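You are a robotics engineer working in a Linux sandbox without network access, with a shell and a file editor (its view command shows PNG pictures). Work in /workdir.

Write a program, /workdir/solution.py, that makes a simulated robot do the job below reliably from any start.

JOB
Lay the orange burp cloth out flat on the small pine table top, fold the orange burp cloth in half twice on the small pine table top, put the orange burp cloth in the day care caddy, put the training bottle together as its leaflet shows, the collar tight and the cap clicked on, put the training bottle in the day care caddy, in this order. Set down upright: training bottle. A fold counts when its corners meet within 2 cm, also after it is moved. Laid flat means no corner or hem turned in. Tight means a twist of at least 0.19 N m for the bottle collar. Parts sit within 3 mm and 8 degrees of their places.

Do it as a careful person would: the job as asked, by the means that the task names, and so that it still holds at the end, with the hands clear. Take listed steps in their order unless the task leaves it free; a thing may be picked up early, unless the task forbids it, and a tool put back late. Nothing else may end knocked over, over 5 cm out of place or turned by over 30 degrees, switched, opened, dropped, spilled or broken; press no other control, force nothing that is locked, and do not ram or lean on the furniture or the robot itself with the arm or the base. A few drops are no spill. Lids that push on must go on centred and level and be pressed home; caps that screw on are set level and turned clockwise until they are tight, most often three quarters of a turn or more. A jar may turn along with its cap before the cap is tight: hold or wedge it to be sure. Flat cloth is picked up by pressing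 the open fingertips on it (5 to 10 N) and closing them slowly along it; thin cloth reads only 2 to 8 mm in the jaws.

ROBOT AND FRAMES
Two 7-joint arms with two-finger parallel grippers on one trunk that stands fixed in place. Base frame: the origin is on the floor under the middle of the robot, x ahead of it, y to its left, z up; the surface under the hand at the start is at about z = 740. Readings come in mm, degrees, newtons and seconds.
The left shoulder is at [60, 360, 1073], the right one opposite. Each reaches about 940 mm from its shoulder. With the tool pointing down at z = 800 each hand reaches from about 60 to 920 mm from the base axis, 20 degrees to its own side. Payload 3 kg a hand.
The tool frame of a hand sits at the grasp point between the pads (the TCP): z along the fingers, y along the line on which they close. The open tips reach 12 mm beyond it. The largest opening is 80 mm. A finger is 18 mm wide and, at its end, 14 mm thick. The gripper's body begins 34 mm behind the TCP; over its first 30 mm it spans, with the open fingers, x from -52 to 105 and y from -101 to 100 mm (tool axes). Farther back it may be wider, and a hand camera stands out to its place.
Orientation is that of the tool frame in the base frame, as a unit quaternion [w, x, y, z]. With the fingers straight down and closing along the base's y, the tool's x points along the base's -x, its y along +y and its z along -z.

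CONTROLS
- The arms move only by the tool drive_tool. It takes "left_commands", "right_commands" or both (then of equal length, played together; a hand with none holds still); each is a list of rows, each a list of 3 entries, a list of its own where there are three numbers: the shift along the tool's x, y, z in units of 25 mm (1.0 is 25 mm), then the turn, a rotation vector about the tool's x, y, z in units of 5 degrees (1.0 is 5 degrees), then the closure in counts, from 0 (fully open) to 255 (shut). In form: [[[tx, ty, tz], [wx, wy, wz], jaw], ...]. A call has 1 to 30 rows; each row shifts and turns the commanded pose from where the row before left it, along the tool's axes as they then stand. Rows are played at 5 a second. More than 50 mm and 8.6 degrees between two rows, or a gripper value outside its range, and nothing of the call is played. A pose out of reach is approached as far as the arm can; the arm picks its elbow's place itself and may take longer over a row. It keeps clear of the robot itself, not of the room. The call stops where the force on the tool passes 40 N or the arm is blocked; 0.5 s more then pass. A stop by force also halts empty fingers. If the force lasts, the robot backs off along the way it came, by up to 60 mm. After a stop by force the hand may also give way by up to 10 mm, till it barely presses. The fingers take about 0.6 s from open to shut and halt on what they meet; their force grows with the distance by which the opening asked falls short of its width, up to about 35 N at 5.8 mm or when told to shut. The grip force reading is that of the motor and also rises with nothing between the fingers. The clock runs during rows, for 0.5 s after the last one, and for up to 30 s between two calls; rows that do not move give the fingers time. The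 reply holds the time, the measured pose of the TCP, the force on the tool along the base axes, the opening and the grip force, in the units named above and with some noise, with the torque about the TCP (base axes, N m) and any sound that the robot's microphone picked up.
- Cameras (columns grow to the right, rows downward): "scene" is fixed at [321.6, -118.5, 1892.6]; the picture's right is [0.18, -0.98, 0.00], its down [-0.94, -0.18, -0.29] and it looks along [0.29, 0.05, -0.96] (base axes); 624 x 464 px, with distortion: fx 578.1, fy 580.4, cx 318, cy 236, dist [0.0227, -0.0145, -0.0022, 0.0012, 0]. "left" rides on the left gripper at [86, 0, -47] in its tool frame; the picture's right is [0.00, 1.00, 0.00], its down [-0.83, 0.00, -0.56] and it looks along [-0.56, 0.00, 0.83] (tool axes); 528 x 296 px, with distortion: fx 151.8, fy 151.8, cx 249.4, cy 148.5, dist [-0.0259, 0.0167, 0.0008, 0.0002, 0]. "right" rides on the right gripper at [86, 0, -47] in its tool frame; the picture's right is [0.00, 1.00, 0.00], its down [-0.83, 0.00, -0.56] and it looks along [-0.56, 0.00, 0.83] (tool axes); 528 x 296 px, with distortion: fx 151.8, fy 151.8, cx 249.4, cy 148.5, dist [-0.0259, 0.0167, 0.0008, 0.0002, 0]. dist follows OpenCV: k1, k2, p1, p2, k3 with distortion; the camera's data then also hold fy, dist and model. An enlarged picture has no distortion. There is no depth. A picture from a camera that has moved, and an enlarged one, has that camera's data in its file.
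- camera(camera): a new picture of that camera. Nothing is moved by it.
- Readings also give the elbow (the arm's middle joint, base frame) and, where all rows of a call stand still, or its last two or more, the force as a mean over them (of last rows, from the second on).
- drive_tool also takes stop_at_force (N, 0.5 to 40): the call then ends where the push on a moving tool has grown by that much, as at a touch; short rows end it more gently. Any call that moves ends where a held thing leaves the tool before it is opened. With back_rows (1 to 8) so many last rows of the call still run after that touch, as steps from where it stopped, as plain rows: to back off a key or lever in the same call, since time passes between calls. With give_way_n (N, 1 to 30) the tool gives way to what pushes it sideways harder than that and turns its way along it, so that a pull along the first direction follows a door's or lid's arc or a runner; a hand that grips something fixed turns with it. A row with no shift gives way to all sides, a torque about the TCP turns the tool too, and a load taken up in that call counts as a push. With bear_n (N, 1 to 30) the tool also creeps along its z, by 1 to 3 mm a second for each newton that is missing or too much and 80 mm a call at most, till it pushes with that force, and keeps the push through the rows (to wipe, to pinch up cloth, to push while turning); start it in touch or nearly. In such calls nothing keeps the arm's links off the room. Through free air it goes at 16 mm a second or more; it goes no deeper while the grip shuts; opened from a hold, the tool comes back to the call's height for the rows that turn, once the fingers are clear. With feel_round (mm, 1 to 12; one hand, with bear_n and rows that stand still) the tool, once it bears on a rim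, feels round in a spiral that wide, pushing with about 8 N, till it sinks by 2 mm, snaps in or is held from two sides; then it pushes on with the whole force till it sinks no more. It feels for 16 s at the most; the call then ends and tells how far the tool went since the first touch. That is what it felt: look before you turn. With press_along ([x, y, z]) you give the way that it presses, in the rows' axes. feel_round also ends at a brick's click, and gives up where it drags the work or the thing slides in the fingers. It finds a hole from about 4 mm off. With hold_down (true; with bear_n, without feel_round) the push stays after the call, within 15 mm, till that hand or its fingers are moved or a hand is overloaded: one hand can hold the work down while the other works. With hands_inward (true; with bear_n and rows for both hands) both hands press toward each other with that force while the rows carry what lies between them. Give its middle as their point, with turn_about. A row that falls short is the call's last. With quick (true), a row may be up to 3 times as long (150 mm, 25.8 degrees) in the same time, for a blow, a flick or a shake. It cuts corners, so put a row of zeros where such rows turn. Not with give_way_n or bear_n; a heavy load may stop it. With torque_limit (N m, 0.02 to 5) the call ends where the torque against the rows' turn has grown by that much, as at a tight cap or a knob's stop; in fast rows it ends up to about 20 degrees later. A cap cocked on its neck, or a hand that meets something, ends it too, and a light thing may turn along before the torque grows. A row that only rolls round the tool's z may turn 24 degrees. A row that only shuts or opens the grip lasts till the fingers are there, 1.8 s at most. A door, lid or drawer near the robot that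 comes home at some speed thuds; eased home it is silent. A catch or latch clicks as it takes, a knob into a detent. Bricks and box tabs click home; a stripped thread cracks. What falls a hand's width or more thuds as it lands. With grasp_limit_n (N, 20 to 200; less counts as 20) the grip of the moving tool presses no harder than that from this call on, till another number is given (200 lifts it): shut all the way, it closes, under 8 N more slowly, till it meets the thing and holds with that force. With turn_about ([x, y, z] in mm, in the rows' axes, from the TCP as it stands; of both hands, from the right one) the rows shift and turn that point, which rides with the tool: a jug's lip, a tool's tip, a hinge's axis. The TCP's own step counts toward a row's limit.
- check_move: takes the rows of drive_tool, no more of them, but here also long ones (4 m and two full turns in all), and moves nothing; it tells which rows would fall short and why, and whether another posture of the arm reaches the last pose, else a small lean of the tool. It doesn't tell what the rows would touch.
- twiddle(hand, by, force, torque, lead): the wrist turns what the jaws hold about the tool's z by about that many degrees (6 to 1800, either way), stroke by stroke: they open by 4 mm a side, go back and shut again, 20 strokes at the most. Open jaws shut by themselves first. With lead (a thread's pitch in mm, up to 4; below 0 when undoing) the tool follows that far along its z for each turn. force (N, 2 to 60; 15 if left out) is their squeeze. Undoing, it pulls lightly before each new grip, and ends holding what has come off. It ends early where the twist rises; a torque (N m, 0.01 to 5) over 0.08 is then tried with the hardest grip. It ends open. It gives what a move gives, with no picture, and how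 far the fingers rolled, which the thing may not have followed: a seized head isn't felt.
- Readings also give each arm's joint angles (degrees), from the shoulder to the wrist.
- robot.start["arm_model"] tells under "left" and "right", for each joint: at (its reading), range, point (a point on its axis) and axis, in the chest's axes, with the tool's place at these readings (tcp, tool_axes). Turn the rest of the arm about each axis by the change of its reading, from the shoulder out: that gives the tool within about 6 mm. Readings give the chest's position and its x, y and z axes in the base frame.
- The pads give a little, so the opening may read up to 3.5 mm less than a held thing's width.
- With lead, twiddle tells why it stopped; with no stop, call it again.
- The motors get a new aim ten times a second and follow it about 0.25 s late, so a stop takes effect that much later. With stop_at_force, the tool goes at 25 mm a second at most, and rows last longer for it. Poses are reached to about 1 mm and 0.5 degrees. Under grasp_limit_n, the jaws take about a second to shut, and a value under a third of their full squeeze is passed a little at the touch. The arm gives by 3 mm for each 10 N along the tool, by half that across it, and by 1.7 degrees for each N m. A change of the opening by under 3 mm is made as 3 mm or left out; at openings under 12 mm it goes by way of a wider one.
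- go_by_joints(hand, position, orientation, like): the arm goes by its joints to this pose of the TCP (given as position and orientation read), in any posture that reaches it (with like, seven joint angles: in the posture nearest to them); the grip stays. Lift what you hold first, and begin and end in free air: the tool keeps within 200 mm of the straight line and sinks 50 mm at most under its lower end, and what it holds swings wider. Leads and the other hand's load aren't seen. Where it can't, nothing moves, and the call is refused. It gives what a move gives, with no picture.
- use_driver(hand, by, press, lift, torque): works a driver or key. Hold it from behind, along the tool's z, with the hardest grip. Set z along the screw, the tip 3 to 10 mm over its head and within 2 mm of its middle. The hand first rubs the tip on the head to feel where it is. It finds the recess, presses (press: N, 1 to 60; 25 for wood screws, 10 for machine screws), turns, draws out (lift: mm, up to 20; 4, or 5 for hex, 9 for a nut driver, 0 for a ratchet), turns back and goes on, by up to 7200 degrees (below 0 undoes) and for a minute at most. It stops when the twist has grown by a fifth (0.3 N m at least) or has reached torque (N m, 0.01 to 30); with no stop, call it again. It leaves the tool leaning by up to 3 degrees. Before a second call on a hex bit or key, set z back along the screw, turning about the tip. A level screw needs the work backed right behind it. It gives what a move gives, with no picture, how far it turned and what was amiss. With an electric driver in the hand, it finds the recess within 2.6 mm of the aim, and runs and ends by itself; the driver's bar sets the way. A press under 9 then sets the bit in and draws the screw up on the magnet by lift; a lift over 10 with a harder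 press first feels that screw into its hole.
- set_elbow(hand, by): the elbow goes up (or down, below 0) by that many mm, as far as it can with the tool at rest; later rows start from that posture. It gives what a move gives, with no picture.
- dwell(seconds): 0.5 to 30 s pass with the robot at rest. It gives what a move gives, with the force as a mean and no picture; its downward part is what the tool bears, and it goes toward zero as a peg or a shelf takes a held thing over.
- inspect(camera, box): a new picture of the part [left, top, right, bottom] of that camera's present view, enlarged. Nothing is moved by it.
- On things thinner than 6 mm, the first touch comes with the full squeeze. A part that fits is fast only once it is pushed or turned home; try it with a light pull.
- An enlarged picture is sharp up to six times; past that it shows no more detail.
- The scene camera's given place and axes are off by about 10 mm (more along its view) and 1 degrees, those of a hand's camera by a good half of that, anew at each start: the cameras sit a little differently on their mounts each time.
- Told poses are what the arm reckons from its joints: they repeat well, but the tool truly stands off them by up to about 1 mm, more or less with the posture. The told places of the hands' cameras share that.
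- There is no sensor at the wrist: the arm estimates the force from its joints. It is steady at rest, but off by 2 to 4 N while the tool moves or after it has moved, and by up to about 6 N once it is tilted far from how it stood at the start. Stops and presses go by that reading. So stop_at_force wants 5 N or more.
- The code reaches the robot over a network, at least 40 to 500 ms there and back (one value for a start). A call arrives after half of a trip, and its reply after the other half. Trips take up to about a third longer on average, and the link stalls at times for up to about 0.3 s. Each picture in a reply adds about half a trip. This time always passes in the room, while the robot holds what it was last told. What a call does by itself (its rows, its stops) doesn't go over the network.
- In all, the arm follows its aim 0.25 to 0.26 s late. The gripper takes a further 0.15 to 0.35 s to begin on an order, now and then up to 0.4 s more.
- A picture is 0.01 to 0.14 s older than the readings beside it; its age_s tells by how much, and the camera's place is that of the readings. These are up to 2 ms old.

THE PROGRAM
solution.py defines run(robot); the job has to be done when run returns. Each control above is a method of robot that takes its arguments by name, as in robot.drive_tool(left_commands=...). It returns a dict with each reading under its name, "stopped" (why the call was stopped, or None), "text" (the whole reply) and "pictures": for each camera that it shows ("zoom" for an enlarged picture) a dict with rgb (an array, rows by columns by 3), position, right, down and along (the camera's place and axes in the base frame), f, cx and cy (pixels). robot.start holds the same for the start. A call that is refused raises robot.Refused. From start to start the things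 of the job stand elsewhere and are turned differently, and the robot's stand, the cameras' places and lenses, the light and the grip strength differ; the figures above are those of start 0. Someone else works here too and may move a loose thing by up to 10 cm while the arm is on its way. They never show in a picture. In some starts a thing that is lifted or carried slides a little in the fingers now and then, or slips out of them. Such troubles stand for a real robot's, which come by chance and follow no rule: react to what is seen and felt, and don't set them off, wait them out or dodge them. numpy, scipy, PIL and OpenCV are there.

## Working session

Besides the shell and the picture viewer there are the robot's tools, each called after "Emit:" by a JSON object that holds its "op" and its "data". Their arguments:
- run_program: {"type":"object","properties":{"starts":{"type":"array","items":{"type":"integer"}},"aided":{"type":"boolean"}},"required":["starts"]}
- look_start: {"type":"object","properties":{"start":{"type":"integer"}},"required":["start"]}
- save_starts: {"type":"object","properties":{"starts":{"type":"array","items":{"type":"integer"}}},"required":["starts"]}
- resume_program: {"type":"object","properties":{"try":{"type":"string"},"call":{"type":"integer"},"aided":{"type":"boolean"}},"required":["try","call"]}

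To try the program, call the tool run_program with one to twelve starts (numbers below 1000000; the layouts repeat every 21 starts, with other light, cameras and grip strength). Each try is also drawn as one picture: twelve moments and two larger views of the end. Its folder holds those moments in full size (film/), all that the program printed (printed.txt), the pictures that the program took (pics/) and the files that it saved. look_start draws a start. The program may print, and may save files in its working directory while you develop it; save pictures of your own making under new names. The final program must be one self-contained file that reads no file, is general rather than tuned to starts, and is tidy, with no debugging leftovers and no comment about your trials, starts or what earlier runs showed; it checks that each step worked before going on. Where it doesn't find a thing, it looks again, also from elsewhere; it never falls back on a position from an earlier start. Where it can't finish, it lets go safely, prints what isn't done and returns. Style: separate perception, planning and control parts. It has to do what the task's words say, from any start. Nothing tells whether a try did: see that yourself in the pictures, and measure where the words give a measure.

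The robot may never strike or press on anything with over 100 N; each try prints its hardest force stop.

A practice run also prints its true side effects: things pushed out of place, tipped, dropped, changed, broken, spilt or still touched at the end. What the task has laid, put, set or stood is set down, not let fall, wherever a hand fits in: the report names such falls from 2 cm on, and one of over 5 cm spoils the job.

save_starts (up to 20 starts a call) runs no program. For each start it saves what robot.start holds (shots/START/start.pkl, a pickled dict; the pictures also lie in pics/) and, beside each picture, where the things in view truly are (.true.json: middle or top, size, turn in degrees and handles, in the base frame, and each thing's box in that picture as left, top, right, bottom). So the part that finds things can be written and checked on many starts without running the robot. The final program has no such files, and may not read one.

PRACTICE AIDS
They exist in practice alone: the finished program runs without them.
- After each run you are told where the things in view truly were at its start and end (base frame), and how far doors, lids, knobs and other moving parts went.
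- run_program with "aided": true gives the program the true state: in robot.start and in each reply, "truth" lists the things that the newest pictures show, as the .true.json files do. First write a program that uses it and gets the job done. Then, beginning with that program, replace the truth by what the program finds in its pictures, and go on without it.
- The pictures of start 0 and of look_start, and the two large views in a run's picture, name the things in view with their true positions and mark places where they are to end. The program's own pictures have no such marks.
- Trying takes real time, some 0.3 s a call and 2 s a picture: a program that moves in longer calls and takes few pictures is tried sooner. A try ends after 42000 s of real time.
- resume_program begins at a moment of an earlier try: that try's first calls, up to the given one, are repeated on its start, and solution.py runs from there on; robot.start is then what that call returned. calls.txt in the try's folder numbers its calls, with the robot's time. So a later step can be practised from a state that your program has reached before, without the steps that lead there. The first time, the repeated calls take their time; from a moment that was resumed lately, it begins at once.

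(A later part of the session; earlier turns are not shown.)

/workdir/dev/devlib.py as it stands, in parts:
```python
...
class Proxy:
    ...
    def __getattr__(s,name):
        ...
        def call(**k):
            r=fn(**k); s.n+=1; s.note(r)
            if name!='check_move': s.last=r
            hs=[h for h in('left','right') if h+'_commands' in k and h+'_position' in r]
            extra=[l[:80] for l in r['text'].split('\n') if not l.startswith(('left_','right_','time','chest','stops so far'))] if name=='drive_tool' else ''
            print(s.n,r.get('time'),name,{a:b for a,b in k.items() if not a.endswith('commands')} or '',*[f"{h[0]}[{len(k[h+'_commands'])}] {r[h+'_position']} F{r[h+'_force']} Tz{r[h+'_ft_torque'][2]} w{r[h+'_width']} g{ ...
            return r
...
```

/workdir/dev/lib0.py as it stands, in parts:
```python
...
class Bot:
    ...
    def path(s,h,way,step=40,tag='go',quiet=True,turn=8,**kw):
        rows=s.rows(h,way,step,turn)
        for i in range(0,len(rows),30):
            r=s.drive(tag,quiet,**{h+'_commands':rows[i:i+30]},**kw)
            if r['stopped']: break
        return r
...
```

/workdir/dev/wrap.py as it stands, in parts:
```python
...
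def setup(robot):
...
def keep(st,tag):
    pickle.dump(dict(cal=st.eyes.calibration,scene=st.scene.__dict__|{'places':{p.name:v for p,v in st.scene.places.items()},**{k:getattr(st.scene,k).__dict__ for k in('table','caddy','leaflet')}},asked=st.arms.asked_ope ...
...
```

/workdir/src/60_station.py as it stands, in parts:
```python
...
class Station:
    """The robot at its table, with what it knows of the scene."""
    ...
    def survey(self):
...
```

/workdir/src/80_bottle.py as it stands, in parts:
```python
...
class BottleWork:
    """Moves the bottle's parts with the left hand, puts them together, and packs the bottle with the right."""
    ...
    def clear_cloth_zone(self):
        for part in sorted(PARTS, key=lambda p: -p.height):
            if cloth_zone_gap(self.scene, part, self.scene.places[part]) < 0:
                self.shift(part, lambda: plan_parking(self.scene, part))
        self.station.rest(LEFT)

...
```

```bash
cd /workdir && cat dev/f2.py | cut -c1-260
```

```text
from clothx import *
import json
def pop():
    q=json.load(open('/workdir/dev/queue.json')); json.dump(q[1:],open('/workdir/dev/queue.json','w')); return q[0]
def res(*a):
    import os
    builtins.print(os.path.basename(os.getcwd())[:3],*a,file=open('/workdir/dev/results.txt','a'))
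def gather(b,h,W,F,w1,dw=9,z0=764):
    b.go(h,[*b.pose(h)[0][:2],z0],None,10)
    b.drive('touch',quiet=True,**{h+'_commands':[[[0,0,1.5/25],[0,0,0],b.jaw[h]]]*20},stop_at_force=5)
    b.multi({h:[(None,None)]*3},bear_n=F,quiet=False)
    ws=list(np.linspace(W,w1,int(round((W-w1)/dw))+1)[1:])
    for k in range(3):
        r=b.multi({h:[(None,None)]*len(ws)},ws,quiet=False,bear_n=F)
        if not r['stopped']: break
        ws=[x for x in ws if x<b.last[h+'_width']-3]
        if not ws: break
def ease(b,h,F,up):
    z=b.pose(h)[0][2]
    for k in range(8):
        d=0.6*F+up if k==0 else z+up-b.pose(h)[0][2]
        if d<0.5: break
        b.drive('ease',quiet=True,**{h+'_commands':[[[0,0,-d/25],[0,0,0],b.jaw[h]]]})
def shut(b,h,w0,dw=12):
    ws=list(np.arange(w0-dw,5,-dw))+[0,0]
    for k in range(3):
        r=b.multi({h:[(None,None)]*len(ws)},ws,quiet=False)
        if not r['stopped']: break
        ws=[0,0]
def rel(c,c0):
    return ' '.join('%d,%d'%tuple(d) for d in c-c0)
def spread(c): return int(max(np.linalg.norm(a-b) for a in c for b in c))
def run(robot):
    o=dict(dx=70,W=78,F=12,w1=36,up=10,bias=0,path=[(-150,185),(-150,165),(-100,140),(50,35),(100,15)],regrip=0); o.update(e:=pop())
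    x=X(robot); b=x.b; h='right'; c=c0=x.snap(); b.jaw={'left':255,'right':255}
    v=unit(c[2]+c[3]-c[0]-c[1]); u=np.array([v[1],-v[0]]); yaw=np.degrees(np.arctan2(u[1],u[0]))
    P=c.mean(0)+o['dx']*u-o['bias']*v; b.jaw[h]=jaw(o['W'])
    for z in (850,785): b.go(h,[*P,z],down(yaw),25)
    gather(b,h,o['W'],o['F'],o['w1']); ease(b,h,o['F'],o['up'])
    res(e); c=x.snap([*P,760],80); res('  gather',rel(c,c0))
    w=o['w1']
    if o['regrip']:
        b.grip(h,o['regrip'],n=1,quiet=True); c=x.snap([*P,760],80); res('  opened',rel(c,c0)); w=o['regrip']
    shut(b,h,w); c=x.snap([*P,760],80); res('  shut',b.last[h+'_width'],rel(c,c0))
    p0=np.array([*P,753])
    b.go(h,p0+[0,0,195],None,12,quiet=False); c=x.snap(hf=150); C=np.array(b.truth['orange burp cloth']['own_corners']); res('  hang',b.last[h+'_width'],(C-C.mean(0)).round().astype(int).tolist(),C.mean(0).round())
    last=(0,195)
    for p in o['path']:
        n=int(max(2,np.hypot(p[0]-last[0],p[1]-last[1])/12))
        b.multi({h:[(p0+[*((q:=np.array(last)+(np.array(p)-last)*(i+1)/n)[0]*v),q[1]],down(yaw)) for i in range(n)]}); last=p
    b.grip(h,20,n=1,quiet=True); b.rel(h,[*(40*v),12],6); b.rel(h,[0,0,150],30); c=x.snap([*(P+[0,30]),750],130)
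    res('  final',spread(c),rel(c,c.mean(0)))
def C3(x,tag,**k):
    x.snap(**k); t=x.b.truth['orange burp cloth']; C=np.array(t['own_corners']); res(tag,spread(C),C.round().astype(int).tolist(),'top',t['top_z']); return C[:,:2]
def sweep(b,p0,d,pts,step=12):
    for s,z in pts: b.many({h:(p0[h]+[*(s*d),z],None) for h in p0},step)
def foldH1(x,c,bias=0,W=48,side=18,F=11,sg=-1):
    b=x.b; v=unit(c[2]+c[3]-c[0]-c[1]); u=np.array([v[1],-v[0]]); yaw=np.degrees(np.arctan2(u[1],u[0])); d=sg*v
    P={'left':(c[0]+c[3])/2+side*u-bias*d,'right':(c[1]+c[2])/2-side*u-bias*d}
    b.jaw={h:jaw(W) for h in P}
    b.go('left',[*(P['left']+[0,300]),950],down(yaw)); b.go('right',[*P['right'],900],down(yaw))
    for z in (900,775): b.many({h:([*P[h],z],down(yaw)) for h in P},25); res('elbows',b.last['left_elbow'],b.last['right_elbow'],b.last['stopped'])
    b.pinch2(['left','right'],W,F=F,dw=8)
    p0={h:b.pose(h)[0]*[1,1,0]+[0,0,753] for h in P}
    sweep(b,p0,d,[(0,215)],16); C3(x,'  hang1')
    sweep(b,p0,d,[(-130,215)],25); sweep(b,p0,d,[(-130,190),(-90,168),(75,35),(110,11)])
    b.multi({h:[(None,None)] for h in P},[14])
    b.many({h:(b.pose(h)[0]+[*(30*d),8],None) for h in P},6)
    b.many({h:(b.pose(h)[0]+[0,0,150],None) for h in P},30)
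    b.go('left',[620,300,1200],down(90))
    return C3(x,'  fold1')
def foldH2(x,c,dy=93,W=78,F=12,w1=36,up=10,bias=0,sg1=-1,sg=1):
    b=x.b; h='right'; u=unit(c[1]+c[2]-c[0]-c[3]); v=np.array([-u[1],u[0]]); yaw=np.degrees(np.arctan2(u[1],u[0]))-90; d=sg*u
    P=c.mean(0)+dy*sg1*v-bias*d; b.jaw[h]=jaw(W)
    for z in (850,785): b.go(h,[*P,z],down(yaw),25)
    gather(b,h,W,F,w1); ease(b,h,F,up); res('  gather',rel(x.snap([*P,760],90),c))
    shut(b,h,w1); res('  shut',b.last[h+'_width'],rel(x.snap([*P,760],90),c))
    p0={h:np.array([*P,753])}
    sweep(b,p0,d,[(0,170)]); C3(x,'  hang2',hf=140)
    sweep(b,p0,d,[(-100,170)],25); sweep(b,p0,d,[(-100,140),(-65,120),(45,40),(80,18)])
    b.grip(h,20,n=1,quiet=True); b.rel(h,[*(40*d),12],6); b.rel(h,[0,0,150],30)
    return C3(x,'  fold2',hf=140)
def run2(robot):
    o=dict(dx=70,bias=0,stages=[(50,26,0)],up=0,lay=1); o.update(e:=pop()); res(e)
    x=X(robot); b=x.b; h='right'; c=x.snap(); b.jaw={'left':255,'right':255}
    v=unit(c[2]+c[3]-c[0]-c[1]); u=np.array([v[1],-v[0]]); yaw=np.degrees(np.arctan2(u[1],u[0])); M=np.array([u,v]).T
    P=c.mean(0)+o['dx']*u+o['bias']*v; b.jaw[h]=jaw(o['stages'][0][0])
    def loc(c): return ((c-b.pose(h)[0][:2])@M).round().astype(int).tolist()
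    for z in (850,785): b.go(h,[*P,z],down(yaw),25)
    for k,(W,F,w1) in enumerate(o['stages']):
        if k: b.grip(h,W,n=1,quiet=True)
        gather(b,h,W,F,w1,dw=o.get('dw',8),z0=764 if k==0 else b.pose(h)[0][2])
        if k+1<len(o['stages']): ease(b,h,F,6)
        res('  stage',b.last[h+'_width'],loc(x.snap([*P,760],80)),b.truth['orange burp cloth']['top_z'])
    if w1>0: ease(b,h,F,o['up']); b.grip(h,0,n=3)
    p0={h:np.array([*P,753])}
    b.rel(h,[0,0,25],8); sweep(b,p0,v,[(0,215)],14); x.snap(); C=np.array(b.truth['orange burp cloth']['own_corners'])
    res('  hang',b.last[h+'_width'],np.c_[np.array(loc(C[:,:2]))[:,0],b.pose(h)[0][2]-C[:,2]].round().astype(int).tolist())
    if o['lay']:
        sweep(b,p0,v,[(-140,215)],25); sweep(b,p0,v,[(-140,180),(-100,160),(60,35),(90,15)])
        b.grip(h,20,n=1,quiet=True); b.rel(h,[*(40*v),12],6); b.rel(h,[0,0,150],30); c=x.snap([*(P+[0,30]),750],130)
        res('  final',spread(c),rel(c,c.mean(0)))
def run3(robot):
    o=dict(dx=68,bias=0,F=24,w1=0,up=0,push=128,pull=30,dw=8,carry=1); o.update(e:=pop()); res(e)
    x=X(robot); b=x.b; h='right'; c=x.snap(); b.jaw={'left':255,'right':255}
    def C(tag,**k):
        x.snap(**k); C=np.array(b.truth['orange burp cloth']['own_corners']); res('  ',tag,spread(C),(C-b.pose(h)[0]*[1,1,0]-[0,0,741]).round().astype(int).tolist(),b.truth['orange burp cloth']['top_z'],b.last['right_width']); return C
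    v=unit(c[2]+c[3]-c[0]-c[1]); u=np.array([v[1],-v[0]]); yaw=np.degrees(np.arctan2(u[1],u[0]))
    P=c.mean(0)+o['dx']*u+o['bias']*v; b.jaw[h]=jaw(78)
    for z in (850,785): b.go(h,[*P,z],down(yaw),25)
    b.go(h,[*P,770],None,8); b.go(h,[*P,764],None,8)
    gather(b,h,78,o['F'],o['w1'],dw=o['dw']); ease(b,h,o['F'],o['up']+1); b.grip(h,0,n=2)
    R=down(0); X0=P[0]; wall=-290
    b.rel(h,[0,0,25],8); b.go(h,[*P,965],R,14); b.go(h,[X0,wall+45,965],R,25)
    for y,z in ((45,930),(80,905),(235,790),(250,768)): b.go(h,[X0,wall+y,z],R,12)
    C('laid',P=[X0,-170,760],hf=110)
    b.go(h,[X0,wall+o['push'],767],R,6); C('wall',P=[X0,-170,760],hf=110)
    y=wall+o['push']+o['pull']; b.go(h,[X0,y,767],R,6)
    b.grip(h,24,n=1,quiet=True); b.rel(h,[0,20,15],5); b.go(h,[X0,y,900],R,30); C('table',P=[X0,-170,760],hf=110)
    if not o['carry']: return
    K=np.array(b.truth['orange burp cloth']['corners'])[:,:2]; K=K[np.argsort(K[:,1])]; rm=K[2:].mean(0); res('   ridge',rm-[X0,y])
    P=np.array([X0,rm[1]-10]); b.jaw[h]=jaw(60); b.go(h,[*P,790],R,25); b.go(h,[*P,758],None,5); b.grip(h,0,n=3)
    b.go(h,[*P,800],None,8); b.go(h,[*(P-[0,40]),940],None,12); b.go(h,[*(P-[0,40]),1020],None,15)
    R=down(-90); y=-400; wall=454
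    b.go(h,[500,y,1020],R,20,turn=6)
    for X_,z in ((45,945),(80,915),(228,795),(245,776)): b.go(h,[wall+X_,y,z],R,12)
    C('laid',P=[620,y,790],hf=150)
    b.go(h,[wall+o['push'],y,775],R,6); C('wall',P=[620,y,790],hf=150)
    b.rel(h,[o['pull'],0,0],6)
    b.grip(h,24,n=1,quiet=True); b.rel(h,[20,0,15],5); b.rel(h,[0,0,150],30); b.cam('right'); C('final',P=[620,y,770],hf=150)
def turn(b,h,P,Q,y0,deg,F=5,W=78,step=8):
    b.jaw[h]=jaw(W)
    b.go(h,[*P,max(820,b.pose(h)[0][2])],down(y0),30); b.go(h,[*P,790],None,25); b.go(h,[*P,766],None,10)
    b.drive('touch',quiet=True,**{h+'_commands':[[[0,0,1.5/25],[0,0,0],b.jaw[h]]]*20},stop_at_force=5)
    b.multi({h:[(None,None)]*2},bear_n=F,quiet=False)
    p=b.pose(h)[0]; n=int(max(np.linalg.norm(np.array(Q)-P)/step,abs(deg)/4.5,2))
    b.multi({h:[(p+(np.array([*Q,p[2]])-p)*(i+1)/n,down(y0+deg*(i+1)/n)) for i in range(n)]},bear_n=F,quiet=False)
    b.rel(h,[0,0,10],5); b.rel(h,[0,0,90],30)
def run4(robot):
    x=X(robot); b=x.b; h='right'; x.snap(); b.jaw={'left':255,'right':0}; wall=-290
    def C(tag,**k):
        x.snap(**k); C=np.array(b.truth['orange burp cloth']['own_corners']); res(tag,spread(C),C.round().astype(int).tolist(),'top',b.truth['orange burp cloth']['top_z']); return C
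    def box(): return np.array(b.truth['orange burp cloth']['corners'])[:,:2]
    turn(b,h,box().mean(0),[620,wall+130],-45,86)
    b.go(h,[560,-400,1000],down(-90)); c=C('turned',P=[630,-180,750],hf=120); K=box(); res(K.tolist())
    X0=c[:,0].max()-65; Y0=K[:,1].max()+25
    b.go(h,[X0,Y0,860],down(-90)); b.go(h,[X0,Y0,775],None,20); b.go(h,[X0,Y0,754],None,5)
    for d in (165,155,148,142,136):
        b.go(h,[X0,wall+d,754],None,5); C(d,P=[660,-230,750],hf=100)
    b.rel(h,[0,20,8],6); b.rel(h,[0,0,100]); b.go(h,[560,-400,1000],down(-90)); C('lateral',P=[630,-210,750],hf=110)
    K=box(); turn(b,h,K.mean(0)+[0,0],[620,wall+140],45,-90)
    b.go(h,[560,-400,1000],down(-90)); c=C('turned',P=[630,-180,750],hf=120); K=box(); res(K.tolist())
    X0=K[:,0].mean(); Y0=K[:,1].max()+25
    b.go(h,[X0,Y0,860],down(-90)); b.go(h,[X0,Y0,775],None,20); b.go(h,[X0,Y0,754],None,5)
    for d in (205,195,185,175):
        b.go(h,[X0,wall+d,754],None,5); C(d,P=[630,-230,750],hf=100)
    b.rel(h,[0,20,8],6); b.rel(h,[0,0,100]); b.go(h,[560,-400,1000],down(-90)); C('final',P=[630,-210,750],hf=110)
def score(x,tag,**k):
    x.snap(**k); t=x.b.truth['orange burp cloth']; C=np.array(t['own_corners']); f=lambda d:'(%d,%d,%d)'%tuple(d)
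    res('  ',tag,'spread',spread(C),'R-L',f((C[0]+C[1]-C[2]-C[3])/2),'gapR',f(C[1]-C[0]),'gapL',f(C[2]-C[3]),'top',t['top_z'],'w',x.b.last['right_width'],x.b.last['left_width']); return C
def run5(robot):
    o=dict(dx=70,W=78,F=12,w1=36,up=10,bias=0,dyaw=0,side=0); o.update(e:=pop()); res(e)
    x=X(robot); b=x.b; h='right'; c=x.snap(); b.jaw={'left':255,'right':255}
    v=unit(c[2]+c[3]-c[0]-c[1]); u=np.array([v[1],-v[0]]); yaw=np.degrees(np.arctan2(u[1],u[0]))+o['dyaw']
    P=c.mean(0)+o['dx']*u+o['bias']*v; b.jaw[h]=jaw(o['W'])
    for z in (850,785): b.go(h,[*P,z],down(yaw),25)
    gather(b,h,o['W'],o['F'],o['w1']); ease(b,h,o['F'],o['up']); b.grip(h,0,n=3)
    p0={h:np.array([*P,753])}; b.rel(h,[0,0,25],8); sweep(b,p0,v,[(0,215)],16); score(x,'hang',P=[*P,850],hf=150)
    sweep(b,p0,v,[(-130,215)],25); sweep(b,p0,v,[(-130,195),(-95,170),(60,40),(95,18)])
    b.grip(h,20,n=1,quiet=True); b.rel(h,[*(40*v),12],6); b.rel(h,[0,0,150],30); score(x,'final',P=[*(P+[0,0]),750],hf=120)
def rx(deg): return Rot.from_euler('x',deg,degrees=True).as_matrix()
def run6(robot):
    o=dict(ang=0,du=40,dv=12,W=52,F=11,t0=15,t1=45,L=280,H=115,z1=22,dw=8,w1=0,op=30); o.update(e:=pop()); res(e)
    x=X(robot); b=x.b; h='right'; c=x.snap(); b.jaw={'left':255,'right':255}
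    v=unit(c[2]+c[3]-c[0]-c[1]); u=np.array([v[1],-v[0]]); yaw=np.degrees(np.arctan2(u[1],u[0]))-90+o['ang']
    k=c[2] if c[2]@u>c[3]@u else c[3]
    P=k+o['du']*u-o['dv']*v; b.jaw[h]=jaw(o['W'])
    R=lambda t: Rot.from_rotvec(np.radians(t)*np.array([*u,0])).as_matrix()@down(yaw)
    def C(tag,**k):
        x.snap(**k); t=b.truth['orange burp cloth']; C=np.array(t['own_corners']); res('  ',tag,'w',b.last['right_width'],'c2,c3-tcp',(C[2:]-b.pose(h)[0]).round().astype(int).tolist(),'c0 moved',(C[0,:2]-c[0]).round(),'top',t['top_z']); return C
    for z in (880,790): b.go(h,[*P,z],R(-o['t0']),25)
    gather(b,h,o['W'],o['F'],o['w1'],dw=o['dw'],z0=766); ease(b,h,o['F'],1); b.grip(h,0,n=2); p0=b.pose(h)[0]
    b.rel(h,[0,0,15],6); C('pinch',P=[*P,760],hf=70)
    T=np.linspace(0,1,25)[1:]
    way=[([*(P-o['L']*t*v),753+max(o['H']*np.sin(np.pi*t)**.8,0)+15*(1-t)+o['z1']*t],R(-o['t0']+(o['t0']+o['t1'])*min(1,t*1.4))) for t in T]
    b.multi({h:way[:12]}); C('mid',P=[*(P-o['L']/2*v),800],hf=120)
    b.multi({h:way[12:]}); Q=P-o['L']*v; C('end',P=[*Q,760],hf=90)
    b.grip(h,o['op'],n=2,quiet=True); C('open',P=[*Q,760],hf=90); pe=b.pose(h)[0]
    b.rel(h,[*(-30*v),25],6); b.go(h,b.pose(h)[0]+[0,-60,170],R(20),30); K=C('final',P=[*(Q+60*v),750],hf=110); res('   landed',(K[2:]-[*Q,740]).round().astype(int).tolist())
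def slide(b,h,P,y0,way,F=5,W=78,step=9):
    b.jaw[h]=jaw(W)
    b.go(h,[*P,max(820,b.pose(h)[0][2])],down(y0),30); b.go(h,[*P,790],None,25); b.go(h,[*P,766],None,10)
    b.drive('touch',quiet=True,**{h+'_commands':[[[0,0,1.5/25],[0,0,0],b.jaw[h]]]*20},stop_at_force=5)
    b.multi({h:[(None,None)]*2},bear_n=F,quiet=False)
    for Q,y1 in way:
        p=b.pose(h)[0]; n=int(max(np.linalg.norm(np.array(Q)-p[:2])/step,abs(y1-y0)/4,2))
        b.multi({h:[(p+(np.array([*Q,p[2]])-p)*(i+1)/n,down(y0+(y1-y0)*(i+1)/n)) for i in range(n)]},bear_n=F,quiet=False); y0=y1
    b.rel(h,[0,0,10],5); b.rel(h,[0,0,90],30)
def ry(deg): return Rot.from_euler('y',deg,degrees=True).as_matrix()
def run7(robot):
    x=X(robot); b=x.b; h='right'; c=x.snap(); b.jaw={'left':255,'right':255}; xe=405
    v=unit(c[2]+c[3]-c[0]-c[1]); u=np.array([v[1],-v[0]]); yaw=np.degrees(np.arctan2(u[1],u[0]))
    P=c.mean(0)+68*u
    slide(b,h,P,yaw,[([P[0]-10,-82],30),([P[0]-20,-82],60),([xe-26+186,-70],90)])
    b.go(h,[560,-400,1000],down(90)); score(x,'turned',P=[560,-70,750],hf=170); res(b.truth['orange burp cloth']['own_corners'])
def run8(robot):
    o=dict(du=28,phi=40,phi1=0,H=150,z1=10,short=24,op=60,fw=25,g=24); o.update(e:=pop()); res(e)
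    x=X(robot); b=x.b; h='right'; c=x.snap(); b.jaw={'left':255,'right':0}; xe=405
    A=(c[2]+c[3])/2; B=(c[0]+c[1])/2
    R=lambda t: ry(-t)@down(90)
    def at(T,t): return (np.array(T,float)-12*R(t)[:,2],R(t))
    def C(tag,**k):
        x.snap(**k); t=b.truth['orange burp cloth']; C=np.array(t['own_corners']); tip=b.pose(h)[0]+12*b.pose(h)[1][:,2]
        res('  ',tag,'w',b.last['right_width'],'c2,c3-tip',(C[2:]-tip).round().astype(int).tolist(),'c0 moved',(C[0,:2]-c[0]).round(),'top',t['top_z']); return C
    T=np.array([A[0]+o['g'],A[1]+o['du'],744]); a=R(o['phi'])[:,2]
    b.go(h,*at(T-90*a+[0,0,60],o['phi'])); b.go(h,*at(T-60*a,o['phi'])); b.go(h,*at(T,o['phi']),10,quiet=False); b.cam(h)
    b.multi({h:[(None,None)]*5},[60,40,20,0,0]); C('grip',P=T,hf=70)
    E=np.array([B[0]-o['short'],B[1]+o['du'],744+o['z1']]); ts=np.linspace(0,1,29)[1:]
    way=[at(T+(E-T)*(t-0.04*np.sin(2*np.pi*t))+[0,0,o['H']*max(np.sin(np.pi*t),0)**.9],o['phi']+(o['phi1']-o['phi'])*min(1,2*t)) for t in ts]
    b.multi({h:way[:14]}); C('mid',P=(T+E)/2+[0,0,50],hf=130)
    b.multi({h:way[14:]}); C('end',P=E-[40,0,0],hf=100); b.cam(h)
    b.grip(h,o['op'],n=2,quiet=True); b.cam(h)
    b.rel(h,[o['fw'],0,3],6); b.rel(h,[0,0,100],30); b.go(h,[560,-400,1000],down(90)); score(x,'final',P=E-[80,-40,0],hf=100)
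def poly(pts,step):
    out=[]
    for a,b in zip(pts,pts[1:]):
        a=np.array(a,float);b=np.array(b,float);n=int(max(1,np.ceil(np.linalg.norm((b-a)[:3])/step),np.ceil(abs(b[3]-a[3])/7) if len(a)>3 else 1))
        out+=[a+(b-a)*(i+1)/n for i in range(n)]
    return out
def run9(robot):
    o=dict(du=62,phi=35,phi1=-15,H=55,H2=35,z1=12,short=22,op=50,fw=25,W=70); o.update(e:=pop()); res(e)
    x=X(robot); b=x.b; h='right'; c=x.snap(); b.jaw={'left':255,'right':jaw(o['W'])}; xe=405
    A=(c[2]+c[3])/2; B=(c[0]+c[1])/2; y=A[1]+o['du']; phi=o['phi']
    R=lambda t: ry(-t)@down(90)
    def at(T,t,w=0): return (np.array(T,float)-12*R(t)[:,2]+w/2*(ry(-t)@[1,0,0]),R(t))
    def C(tag,**k):
        x.snap(**k); t=b.truth['orange burp cloth']; C=np.array(t['own_corners']); tip=b.pose(h)[0]+12*b.pose(h)[1][:,2]
        res('  ',tag,'w',b.last['right_width'],'c2,c3-tip',(C[2:]-tip).round().astype(int).tolist(),'c0 moved',(C[0,:2]-c[0]).round(),'top',t['top_z']); return C
    W=o['W']
    b.go(h,*at([xe-60,y,820],phi,W)); b.go(h,*at([xe-40,y,730],phi,W),20); b.path(h,[at([xe-30,y,712],phi,W),at([xe-8,y,712],phi,W),at([xe-8,y,736],phi,W),at([xe-3,y,745],phi,W)],7,quiet=False)
    T=np.array([xe-3,y,745.]); ws=list(np.linspace(W,0,8)[1:])
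    b.multi({h:[at(T,phi,w) for w in [W]*2+ws]},ws+[0,0]); C('grip',P=T,hf=70)
    E=np.array([B[0]-o['short'],B[1]+o['du'],744+o['z1']]); H=o['H']
    pts=[[*T,phi],[*(T+[15,0,H*.6]),phi*.4],[*(T+[60,0,H]),0],[*(T+[130,0,H]),o['phi1']],[*(E+[-50,0,o['H2']-o['z1']]),o['phi1']],[*E,o['phi1']]]
    def go(p): b.multi({h:[at(q[:3],q[3]) for q in poly(p,14)]})
    go(pts[:3]); C('a',P=T+[60,0,20],hf=90); go(pts[2:4]); C('b',P=T+[130,0,20],hf=100)
    go(pts[3:]); C('end',P=E-[40,0,0],hf=100); b.cam(h)
    b.grip(h,o['op'],n=2,quiet=True); b.cam(h)
    b.rel(h,[o['fw'],0,3],6); b.rel(h,[0,0,100],30); b.go(h,[560,-400,1000],down(90)); score(x,'final',P=E-[80,0,0],hf=100)
def run10(robot):
    t0=time.time(); b=Bot(robot); T=b.truth['small pine table top']['top']; xe=T[0]-355; yc=T[1]-5; b.jaw={h:jaw(70) for h in ('left','right')}
    def at(h,T,t,w=70):
        R=ry(-t)@down(90 if h=='right' else -90); return (np.array(T,float)-12*R[:,2]+w/2*(ry(-t)@[1,0,0]),R)
    Y={'left':yc+130,'right':yc-130}
    for X_,z,t in ((xe+150,950,0),(xe+20,900,20),(xe-40,800,35),(xe-40,712,35),(xe-8,712,35),(xe-3,750,35),(xe+60,800,0),(xe+230,770,-15)):
        g={h:at(h,[X_,Y[h],z],t) for h in Y}; r=b.many(g,25)
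        res(int(xe),(X_-xe,z,t),r['stopped'] and r['stopped'][:60],*[(int(np.linalg.norm(b.pose(h)[0]-g[h][0])),int(np.degrees(Rot.from_matrix(b.pose(h)[1].T@g[h][1]).magnitude())),np.round(r[h+'_elbow']).astype(int).tolist(),np.round(r[h+'_joint angles']).ast
        if z==712 and X_==xe-40: b.cam('scene')
    res('wall',t0%10000,time.time()%10000)
def run11(robot):
    b=Bot(robot); T=b.truth['small pine table top']['top']; xe=T[0]-355; yc=T[1]; b.jaw={h:0 for h in ('left','right')}
    def at(h,T,t,yaw,w=80):
        R=ry(-t)@down(yaw); return (np.array(T,float)-12*R[:,2]+w/2*(ry(-t)@[1,0,0]),R)
    for h,yaw,ys in (('left',-90,(-140,-80,-20)),('right',90,(-80,-20))):
        b.go(h,[xe+150,ys[1],950],down(yaw)); b.go(h,[xe+20,ys[1],850],down(yaw)); pic=b.cam(h)
        for y in ys:
            for t in (10,15,20,25,35):
                out=[]
                for X_ in (-35,-10):
                    zs=list(range(770,700,-4))
                    rows=b.rows(h,[at(h,[xe+X_,y,800],t,yaw)]+[at(h,[xe+X_,y,z],t,yaw) for z in zs],n=1)
                    r=robot.check_move(**{h+'_commands':rows}); out.append(r['text'][:150].replace('\n',' '))
                    if t==20 and X_==-35 and y==ys[0]: res({k:str(v)[:600] for k,v in r.items()})
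                print(h,y,t,out)
        b.go(h,[xe+150,ys[1],950],down(yaw)); b.go(h,[500,400 if h=='left' else -350,1050],down(yaw/2))
def run12(robot):
    o=dict(du=58,phi=22,phi1=0,H=52,H2=35,z1=12,short=25,op=50,fw=28,W=80,shift=0,carry=1,zg=756,ins=10,path=[(-36,721),(-17,718),(-12,730),(-7,740),(-2,746)]); o.update(e:=pop()); res(e)
    x=X(robot); b=x.b; h='right'; c=x.snap(); b.jaw={'left':255,'right':0}; xe=405
    if o['shift']: P=c.mean(0)+[0,68]; slide(b,h,P,90,[(P+[o['shift'],0],90)],step=3); c=x.snap(); res('  overhang',xe-c[2:,0])
    A=(c[2]+c[3])/2; B=(c[0]+c[1])/2; y=A[1]+o['du']; phi=o['phi']; b.jaw[h]=jaw(o['W'])
    R=lambda t: ry(-t)@down(90)
    def at(T,t,w=0): return (np.array(T,float)-12*R(t)[:,2]+w/2*(ry(-t)@[1,0,0]),R(t))
    def C(tag,**k):
        x.snap(**k); t=b.truth['orange burp cloth']; C=np.array(t['own_corners']); tip=b.pose(h)[0]+12*b.pose(h)[1][:,2]
        res('  ',tag,'w',b.last['right_width'],'c2,c3-tip',(C[2:]-tip).round().astype(int).tolist(),'c0 moved',(C[0,:2]-c[0]).round(),'top',t['top_z']); return C
    W=o['W']
    b.go(h,*at([xe-40,y,820],phi,W)); b.go(h,*at([xe-40,y,740],phi,W),20); b.cam(h); b.path(h,[at([xe+dx,y,z],phi,W) for dx,z in o['path']],7,quiet=False)
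    T=np.array([xe+o['path'][-1][0],y,o['path'][-1][1]]); ws=list(np.linspace(W,0,9)[1:])
    b.multi({h:[at(T,phi,w) for w in [W]*2+ws]},ws+[0,0]); C('grip',P=T,hf=70)
    E=np.array([B[0]-o['short'],B[1]+o['du']+3,744+o['z1']]); H=o['H']
    pts=[[*T,phi],[*(T+[15,0,H*.6]),phi*.4],[*(T+[60,0,H]),-8],[*(T+[130,0,H]),-15],[*(E+[-50,0,o['H2']-o['z1']]),o['phi1']],[*E,o['phi1']]]
    def go(p): b.multi({h:[at(q[:3],q[3]) for q in poly(p,16)]})
    go(pts); C('end',P=E-[40,0,0],hf=100); b.cam(h)
    b.grip(h,o['op'],n=2,quiet=True); b.cam(h)
    b.rel(h,[o['fw']+20,0,0],7); b.rel(h,[0,0,100],30); b.go(h,[560,-400,1000],down(90)); c=score(x,'fold',P=E-[80,0,0],hf=100)
    if not o['carry']: return
    K=np.array(b.truth['orange burp cloth']['corners'])[:,:2]; K=K[np.argsort(K[:,0])]; rm=K[:2].mean(0)
    P=rm+[o['ins'],0]; b.jaw[h]=jaw(60); b.go(h,[*P,850],None); b.go(h,[*P,790],None,25); b.go(h,[*P,o['zg']],None,6); b.grip(h,0,n=3); score(x,'ridge',P=[*P,760],hf=70)
    b.go(h,[*(P+[5,0]),800],None,10); b.go(h,[*(P+[70,0]),900],None,16); b.go(h,[*(P+[130,0]),960],None,16); b.go(h,[*(P+[130,0]),1020],None,20)
    y=-395; far=786; hem=far-140
    b.go(h,[hem,y,1020],None,25); b.go(h,[hem,y,955],None,20)
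    for dx,z in ((-25,915),(-165,800),(-180,776)): b.go(h,[hem+dx,y,z],None,14)
    b.grip(h,26,n=1,quiet=True); b.rel(h,[-8,0,10],5); b.rel(h,[0,0,150],30); b.cam('right'); b.go(h,[500,-100,1100]); score(x,'caddy',P=[600,y,770],hf=130)
RR=lambda t: ry(-t)@down(90)
def at(T,t,w=0): return (np.array(T,float)-12*RR(t)[:,2]+w/2*(ry(-t)@[1,0,0]),RR(t))
def scoop(b,xe,y,phi,path,W=80):
    h='right'; b.jaw[h]=jaw(W)
    b.go(h,*at([xe+path[0][0],y,820],phi,W)); b.go(h,*at([xe+path[0][0],y,740],phi,W),20); b.cam(h); b.path(h,[at([xe+dx,y,z],phi,W) for dx,z in path],7,quiet=False)
    T=np.array([xe+path[-1][0],y,path[-1][1]]); ws=list(np.linspace(W,0,9)[1:])
    b.multi({h:[at(T,phi,w) for w in [W]*2+ws]},ws+[0,0]); return T
def run13(robot):
    o=dict(du=58,phi=25,phi1=0,H=52,H2=35,z1=12,short=22,op=50,fw=48,over=18,carry=1,over2=35,path=[(-36,723),(-26,716),(-9,711),(-6,735),(-3,744),(3,745)]); o.update(e:=pop()); res(e)
    x=X(robot); b=x.b; h='right'; c=x.snap(); b.jaw={'left':255,'right':0}; xe=405
    P=c.mean(0)+[-100,62]; slide(b,h,P,0,[(P+[25,0],0),(P+[xe-o['over']-c[2:,0].mean(),0],0)],step=4); c=x.snap(); res('  overhang',xe-c[2:,0],np.array(b.truth['orange burp cloth']['own_corners'])[2:,2])
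    A=(c[2]+c[3])/2; B=(c[0]+c[1])/2; phi=o['phi']
    def C(tag,**k):
        x.snap(**k); t=b.truth['orange burp cloth']; C=np.array(t['own_corners']); tip=b.pose(h)[0]+12*b.pose(h)[1][:,2]
        res('  ',tag,'w',b.last['right_width'],'c2,c3-tip',(C[2:]-tip).round().astype(int).tolist(),'c0 moved',(C[0,:2]-c[0]).round(),'top',t['top_z']); return C
    T=scoop(b,xe,A[1]+o['du'],phi,o['path']); C('grip',P=T,hf=70)
    E=np.array([B[0]-o['short'],B[1]+o['du']+3,744+o['z1']]); H=o['H']
    pts=[[*T,phi],[*(T+[15,0,H*.6]),phi*.4],[*(T+[60,0,H]),-8],[*(T+[130,0,H]),-15],[*(E+[-50,0,o['H2']-o['z1']]),o['phi1']],[*E,o['phi1']]]
    def go(p): b.multi({h:[at(q[:3],q[3]) for q in poly(p,16)]})
    go(pts); C('end',P=E-[40,0,0],hf=100); b.cam(h)
    b.grip(h,o['op'],n=2,quiet=True); b.cam(h)
    b.rel(h,[o['fw'],0,0],7); b.rel(h,[0,0,100],30); b.go(h,[560,-400,1000],down(90)); c=score(x,'fold',P=E-[80,0,0],hf=100)
    if not o['carry']: return
    K=np.array(b.truth['orange burp cloth']['corners'])[:,:2]; K=K[np.argsort(K[:,0])]; rm=K[:2].mean(0)
    P=rm+[110,0]; slide(b,h,P,0,[(P+[xe-o['over2']-rm[0],0],0)],step=10)
    T=scoop(b,xe,rm[1],phi,[(-55,730),(-26,716),(-9,711),(-6,735),(-3,744)]); score(x,'ridge',P=T,hf=70)
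    go([[*T,phi],[*(T+[10,0,60]),10],[*(T+[70,0,140]),0],[*(T+[130,0,190]),0],[*(T+[140,0,260]),0]])
    y=-395; near=454; hem=near+25+186
    b.go(h,[hem+15,y,1015],None,25); b.go(h,[hem+15,y,925],None,20)
    for dx,z in ((-15,885),(-130,800),(-150,774)): b.go(h,[hem+dx,y,z],None,14)
    b.grip(h,36,n=1,quiet=True); b.rel(h,[-22,0,8],5); b.rel(h,[0,0,150],30); b.cam('right'); b.go(h,[500,-100,1100]); score(x,'caddy',P=[600,y,770],hf=130)
def run14(robot):
    o=dict(over=26,du=52,phi=25,gap=30,drag=15,zr=758,op=44,fw=40,path=[(-44,724),(-28,716),(-9,711),(-6,735),(-3,744),(3,745)]); o.update(e:=pop()); res(e)
    x=X(robot,at=(560,-60,760)); b=x.b; h='right'; c=x.snap(); b.jaw={'left':255,'right':jaw(50)}; xe=405; phi=o['phi']
    K=np.array(b.truth['orange burp cloth']['corners'])[:,:2]; P=K.mean(0); hem=c[:,0].mean()-P[0]
    b.go(h,[*P,900],down(0))
    slide(b,h,P,0,[([P[0]-60,-100],90),([xe+150,-100],180),([xe-o['over']+hem,-100],180)],step=8)
    b.go(h,[xe+60,-200,960],down(90)); c=score(x,'turned',P=[xe+80,-100,750],hf=100)[:,:2]; res('  overhang',xe-c[:,0],np.array(b.truth['orange burp cloth']['own_corners'])[:,2])
    y0=c[:,1].mean()-o['du']
    T=scoop(b,xe,y0,phi,o['path']); score(x,'grip',P=T,hf=70)
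    def go(p): b.multi({h:[at(q[:3],q[3]) for q in poly(p,16)]})
    go([[*T,phi],[*(T+[10,0,50]),10],[*(T+[60,0,120]),0],[*(T+[130,0,175]),0],[*(T+[150,0,250]),0]]); score(x,'hang',P=T+[150,0,170],hf=130)
    y=-395+(68-o['du']); far=786; L=186-(o['over']+3); x0=far-o['gap']; xf=x0-L-o['drag']
    b.go(h,[x0,y,1010],None,25); score(x,'over',P=[x0,y,900],hf=130); b.go(h,[x0,y,744+L+12+8],None,16)
    for X_,z in ((x0-25,744+L-15),(xf+20,790),(xf,o['zr'])): b.go(h,[X_,y,z+12],None,12)
    b.cam('right'); b.grip(h,o['op'],n=1,quiet=True); b.rel(h,[-o['fw'],0,0],7); b.rel(h,[0,0,150],30); b.cam('right'); b.go(h,[500,-100,1100]); C=score(x,'caddy',P=[640,y,770],hf=120); res('  ',C.round().astype(int).tolist(),b.truth['orange burp cloth']['corn
```

```bash
cd /workdir && cat dev/clothx.py | cut -c1-260; ls runs | tail -20; ls runs/083_start0; sed -n 25,40p runs/083_start0/calls.log | cut -c1-250; cat dev/sheet.py dev/mont.py
```

```text
from lib0 import *
class X:
    def __init__(s,robot,at=(610,-60,790)):
        s.b=Bot(robot); s.sc=s.b.cam('scene'); s.at=at
    def snap(s,P=None,hf=170):
        s.b.zoom_at('scene',s.sc,s.at if P is None else P,hf); t=s.b.truth['orange burp cloth']; c=np.array(t['own_corners'])
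        print('   C',c.astype(int).tolist(),'top',t['top_z'],t['lies_open'],'gaps',[int(np.linalg.norm(c[i]-c[j])) for i,j in ((0,1),(3,2),(0,3),(1,2),(0,2),(1,3))]); return c[:,:2]
    def fold1(s,c,W=42,side=45,bias=4,F=7,z1=764,wipe=30):
        b=s.b
        u=unit(c[1]-c[0]+c[2]-c[3]); v=np.array([-u[1],u[0]]); yaw=np.degrees(np.arctan2(u[1],u[0]))
        P={'right':(c[1]+c[0])/2+side*v-bias*u,'left':(c[2]+c[3])/2-side*v-bias*u}; Y={'right':yaw-90,'left':yaw+90}
        b.jaw={'left':jaw(W),'right':jaw(W)}
        for z in (900,775): b.both([([*P['left'],z],down(Y['left']))],[([*P['right'],z],down(Y['right']))],step=25)
        b.pinch2(['left','right'],W,F=F,dw=6)
        p0={h:b.pose(h)[0] for h in P}; L=136-W/2
        b.many({h:(p0[h]+[0,0,L+15],None) for h in P},14)
        way={h:lay(p0[h]+[*(-100*u),L],u,L,z1) for h in P}
        b.many({h:(way[h][0]+[0,0,5],None) for h in P},20)
        b.multi({h:[(q,down(Y[h])) for q in way[h]] for h in P},quiet=False)
        b.multi({h:[(None,None)]*1 for h in P},[14])
        b.many({h:(b.pose(h)[0]+[*(wipe*u),8],None) for h in P},6)
        b.many({h:(b.pose(h)[0]+[0,0,150],None) for h in P},30); return s.snap()
    def fold2(s,c,W=78,dx=75,F=12,bias=0,z1=768,**kw):
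        b=s.b; h='right'
        v=unit(c[2]+c[3]-c[0]-c[1]); u=np.array([v[1],-v[0]]); yaw=np.degrees(np.arctan2(u[1],u[0]))
        P=c.mean(0)+dx*u-bias*v; b.jaw[h]=jaw(W)
        for z in (900,785): b.go(h,[*P,z],down(yaw),25)
        b.pinch3([h],W,F=F,**kw); s.snap([*P,760],55)
        p0=b.pose(h)[0]; L=186-24
        b.go(h,p0+[0,0,L*.4],None,12,quiet=False); s.snap()
        b.go(h,p0+[0,0,L+25],None,12,quiet=False); s.snap()
        way=lay(p0+[*(-130*v),L+10],v,L,z1,run=1.1)
        b.go(h,way[0]+[0,0,5],None,20)
        for a,z in ((0,12),(12,22)):
            b.multi({h:[(q,down(yaw)) for q in way[a:z]]}); s.snap()
        b.grip(h,20,n=1,quiet=True); b.rel(h,[*(40*v),12],6); b.rel(h,[0,0,150],30); c=s.snap()
        s.snap([*c.mean(0),745],70); return c
079_start4
081_start102
081_start107
081_start121
082_start105
082_start106
082_start108
082_start109
082_start110
082_start114
082_start116
082_start118
082_start119
082_start122
082_start125
082_start134
083_start0
083_start11
083_start17
083_start8
calls.log
calls.txt
film
film.png
pics
printed.txt
solution.py
state_cleared.pk
steps.log
22 36.2 drive_tool  l[9] [520.4, 148.7, 1065.4] F[-0.4, 0.7, -0.2] Tz-0.04 w80.0 g0.1 ["left joints allow a turn about the tool's z of: [150.0, -170.0]"]
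23 None inspect {'camera': 'left', 'box': [101, 31, 403, 201]} 
24 37.5 drive_tool  l[1] [520.2, 149.2, 1066.8] F[-0.6, 0.7, -0.4] Tz0.0 w80.0 g0.0 ["left joints allow a turn about the tool's z of: [150.0, -170.0]"]
25 39.7 drive_tool  l[7] [690.2, 148.7, 1065.2] F[-0.3, -0.3, -1.9] Tz-0.02 w80.0 g0.0 ["left joints allow a turn about the tool's z of: [150.0, -190.0]"]
26 None inspect {'camera': 'left', 'box': [101, 31, 403, 201]} 
# find_part (. .) bottle [ 350.3 -301.4] [1010.3  393.6] -> ([588.6 117.6] 0.73) (z 740 err [ 0.6 -0.4] tz 740.00 tilt 0)
# find_part (. .) name band [ 350.3 -301.4] [1010.3  393.6] -> ([740.1 121.6] 0.75) (z 740 err [ 0.1 -0.4] tz 740.00 tilt 0)
# find_part (. .) handle ring [ 350.3 -301.4] [1010.3  393.6] -> ([458.8 171.4] 0.68) (z 740 err [ 0.8 -0.6] tz 740.00 tilt 0)
# find_part (. .) air vent [ 350.3 -301.4] [1010.3  393.6] -> ([418.3 339.1] 0.70) (z 740 err [0.3 0.1] tz 740.00 tilt 0)
# find_part (. .) nipple [ 350.3 -301.4] [1010.3  393.6] -> ([567.1 295.1] 0.53) (z 740 err [ 0.1 -0.9] tz 740.00 tilt 0)
# find_part (. .) collar [ 350.3 -301.4] [1010.3  393.6] -> ([659.6 232.9] 0.70) (z 740 err [ 0.6 -0.1] tz 740.00 tilt 0)
# find_part (. .) cap [ 350.3 -301.4] [1010.3  393.6] -> ([829.3 278.6] 0.76) (z 740 err [ 0.3 -0.4] tz 740.00 tilt 0)
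# plan_grasp . left bottle [588.6 117.6] -90.00 (0 7 -7 14 -14 20 -20) None -> ([588.6 117.6 826.  -89.6   0.   -0. ] 91.07)
27 42.3 drive_tool  l[1] [690.0, 148.6, 1065.7] F[-0.1, 0.0, -2.2] Tz0.06 w80.0 g0.1 ["left joints allow a turn about the tool's z of: [150.0, -190.0]"]
28 44.6 drive_tool  l[8] [588.8, 117.3, 927.0] F[-1.1, 0.5, -3.3] Tz0.01 w66.0 g0.0 ["left joints allow a turn about the tool's z of: [180.0, -190.0]"]
29 None inspect {'camera': 'left', 'box': [141, 63, 365, 189]} 
import pickle,sys,cv2,numpy as np
def sheet(ims,out,cols,scale=1.0,labels=None):
    ims=[np.dstack([i]*3) if i.ndim==2 else i for i in ims]
    ims=[cv2.resize(np.ascontiguousarray(np.nan_to_num(i).clip(0,255).astype(np.uint8)),None,fx=scale,fy=scale,interpolation=cv2.INTER_AREA if scale<1 else cv2.INTER_CUBIC) for i in ims]
    h=max(i.shape[0] for i in ims)+2; w=max(i.shape[1] for i in ims)+2; rows=(len(ims)+cols-1)//cols
    M=np.zeros((rows*h,cols*w,3),np.uint8)
    for k,i in enumerate(ims):
        if labels: cv2.putText(i,str(labels[k]),(3,12),0,0.42,(255,255,0),1)
        M[k//cols*h:k//cols*h+i.shape[0],k%cols*w:k%cols*w+i.shape[1]]=i
    cv2.imwrite(out,M[...,::-1],[cv2.IMWRITE_JPEG_QUALITY,92])
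def data(s): return pickle.load(open(f'/workdir/data/{s}.pkl','rb'))
STARTS=[102,105,106,107,108,109,110,114,116,118,119,121,122,125,134]
import sys,cv2,numpy as np,os
def mont(files,out,cols,scale=1.0):
    ims=[]
    for f in files:
        im=cv2.imread(f)
        if scale!=1: im=cv2.resize(im,None,fx=scale,fy=scale,interpolation=cv2.INTER_AREA if scale<1 else cv2.INTER_CUBIC)
        cv2.putText(im,os.path.basename(f)[:-4][-18:],(3,14),0,0.45,(0,255,255),1); ims.append(im)
    h=max(i.shape[0] for i in ims); w=max(i.shape[1] for i in ims)
    rows=(len(ims)+cols-1)//cols
    M=np.zeros((rows*h,cols*w,3),np.uint8)
    for k,i in enumerate(ims): M[k//cols*h:k//cols*h+i.shape[0],k%cols*w:k%cols*w+i.shape[1]]=i
    cv2.imwrite(out,M,[cv2.IMWRITE_JPEG_QUALITY,92])
if __name__=='__main__':
    mont(sys.argv[4:],sys.argv[1],int(sys.argv[2]),float(sys.argv[3]))
```

```bash
cd /workdir && sed -i "s/if not l.startswith(('left_','right_','time','chest','stops so far'))/if not l.startswith(('left_','right_','time','chest','stops so far','left joints allow','right joints allow'))/" dev/wrap.py && sed -n 41,62p runs/083_start0/calls.log | cut -c1-230; grep -n "def pinch2" -A16 dev/lib0.py | cut -c1-220
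cat > solution.py <<'EOF'
import sys; sys.path.insert(0,'/workdir/dev')
from wrap import *
def run(robot):
    st=Station(setup(robot)); st.survey(); b=BottleWork(st); b.clear_cloth_zone(); keep(st,'cleared')
EOF
```

```text
# find_part (.) bottle [568.6  97.6] [609.6 138.6] -> ([588.3 117.4] 0.82) (z 740 err [ 0.3 -0.6] tz 740.00 tilt 0)
# hover_over . bottle (0 7 -7 14 -14 20 -20) -> [588.3 117.4 826.  -89.6   0.   -0. ]
30 46.4 drive_tool  l[3] [588.3, 117.6, 854.1] F[-1.6, 1.1, -0.2] Tz0.01 w66.0 g0.0 ["left joints allow a turn about the tool's z of: [180.0, -220.0]"]
31 48.3 drive_tool {'stop_at_force': 9.0} l[6] [588.7, 117.3, 825.6] F[-0.2, 0.1, -0.9] Tz0.22 w66.0 g0.1 ["left joints allow a turn about the tool's z of: [180.0, -220.0]"]
32 50.7 drive_tool {'grasp_limit_n': 20} l[3] [588.7, 117.3, 826.0] F[-0.1, 0.2, -0.3] Tz0.2 w56.6 g19.3 ["left joints allow a turn about the tool's z of: [180.0, -220.0]"]
33 52.5 drive_tool  l[1] [588.6, 117.4, 825.8] F[-0.8, 0.6, -1.8] Tz0.15 w65.7 g0.0 ["left joints allow a turn about the tool's z of: [180.0, -220.0]"]
34 53.7 drive_tool  l[2] [588.4, 117.4, 834.9] F[-1.7, 0.4, -2.3] Tz-0.02 w65.7 g0.0 ["left joints allow a turn about the tool's z of: [180.0, -220.0]"]
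35 55.2 drive_tool  l[4] [587.9, 117.8, 925.9] F[-0.3, 0.4, -1.7] Tz-0.03 w65.7 g0.1 ["left joints allow a turn about the tool's z of: [180.0, -190.0]"]
# plan_grasp . left bottle [588.3 117.4] -89.60 (0 7 -7 14 -14 20 -20) None -> ([588.3 117.4 826.  -89.7   0.   -0. ] 91.27)
36 56.2 drive_tool  l[1] [588.0, 117.6, 925.9] F[-0.3, 0.4, -1.4] Tz-0.03 w65.7 g0.2 ["left joints allow a turn about the tool's z of: [180.0, -190.0]"]
37 57.5 drive_tool  l[3] [588.0, 117.6, 925.9] F[-0.3, 0.4, -1.5] Tz-0.02 w65.7 g0.1 ["left joints allow a turn about the tool's z of: [180.0, -190.0]"]
38 None inspect {'camera': 'left', 'box': [141, 63, 366, 189]} 
# find_part (.) bottle [568.3  97.4] [609.3 138.4] -> ([588.3 117.9] 0.82) (z 740 err [-0.7 -0.1] tz 740.00 tilt 0)
# hover_over . bottle (0 7 -7 14 -14 20 -20) -> [588.3 117.9 826.  -89.7   0.   -0. ]
39 59.3 drive_tool  l[3] [588.5, 117.7, 854.2] F[-0.9, 0.6, -0.8] Tz0.04 w65.7 g0.1 ["left joints allow a turn about the tool's z of: [180.0, -220.0]"]
40 61.2 drive_tool {'stop_at_force': 9.0} l[6] [589.0, 117.9, 826.1] F[-0.1, 0.8, -0.8] Tz0.19 w65.7 g0.0 ["left joints allow a turn about the tool's z of: [180.0, -220.0]"]
41 63.4 drive_tool {'grasp_limit_n': 20} l[3] [589.8, 117.3, 830.2] F[-0.9, 0.1, -0.5] Tz0.07 w41.5 g12.7 ["left joints allow a turn about the tool's z of: [180.0, -220.0]", 'stopped in row 1 (left hand): the held thing left the t
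42 64.6 drive_tool  l[2] [588.9, 117.3, 840.0] F[-0.5, 1.6, -3.3] Tz0.06 w41.5 g18.1 ["left joints allow a turn about the tool's z of: [180.0, -220.0]"]
# take . bottle -> [588.3 117.9 826.  -89.7   0.   -0. ]
# plan_parking . bottle -> [725.3 338.6]
# plan_grasp . left bottle [725.3 338.6] -89.84 (0.00) -> ([725.3 338.6 826.  -86.8   0.   -0. ] 68.40)
43 68.0 drive_tool  l[13] [724.3, 339.6, 842.4] F[-0.8, 0.8, -2.1] Tz-0.15 w41.5 g17.2 ["left joints allow a turn about the tool's z of: [150.0, -230.0]"]
```

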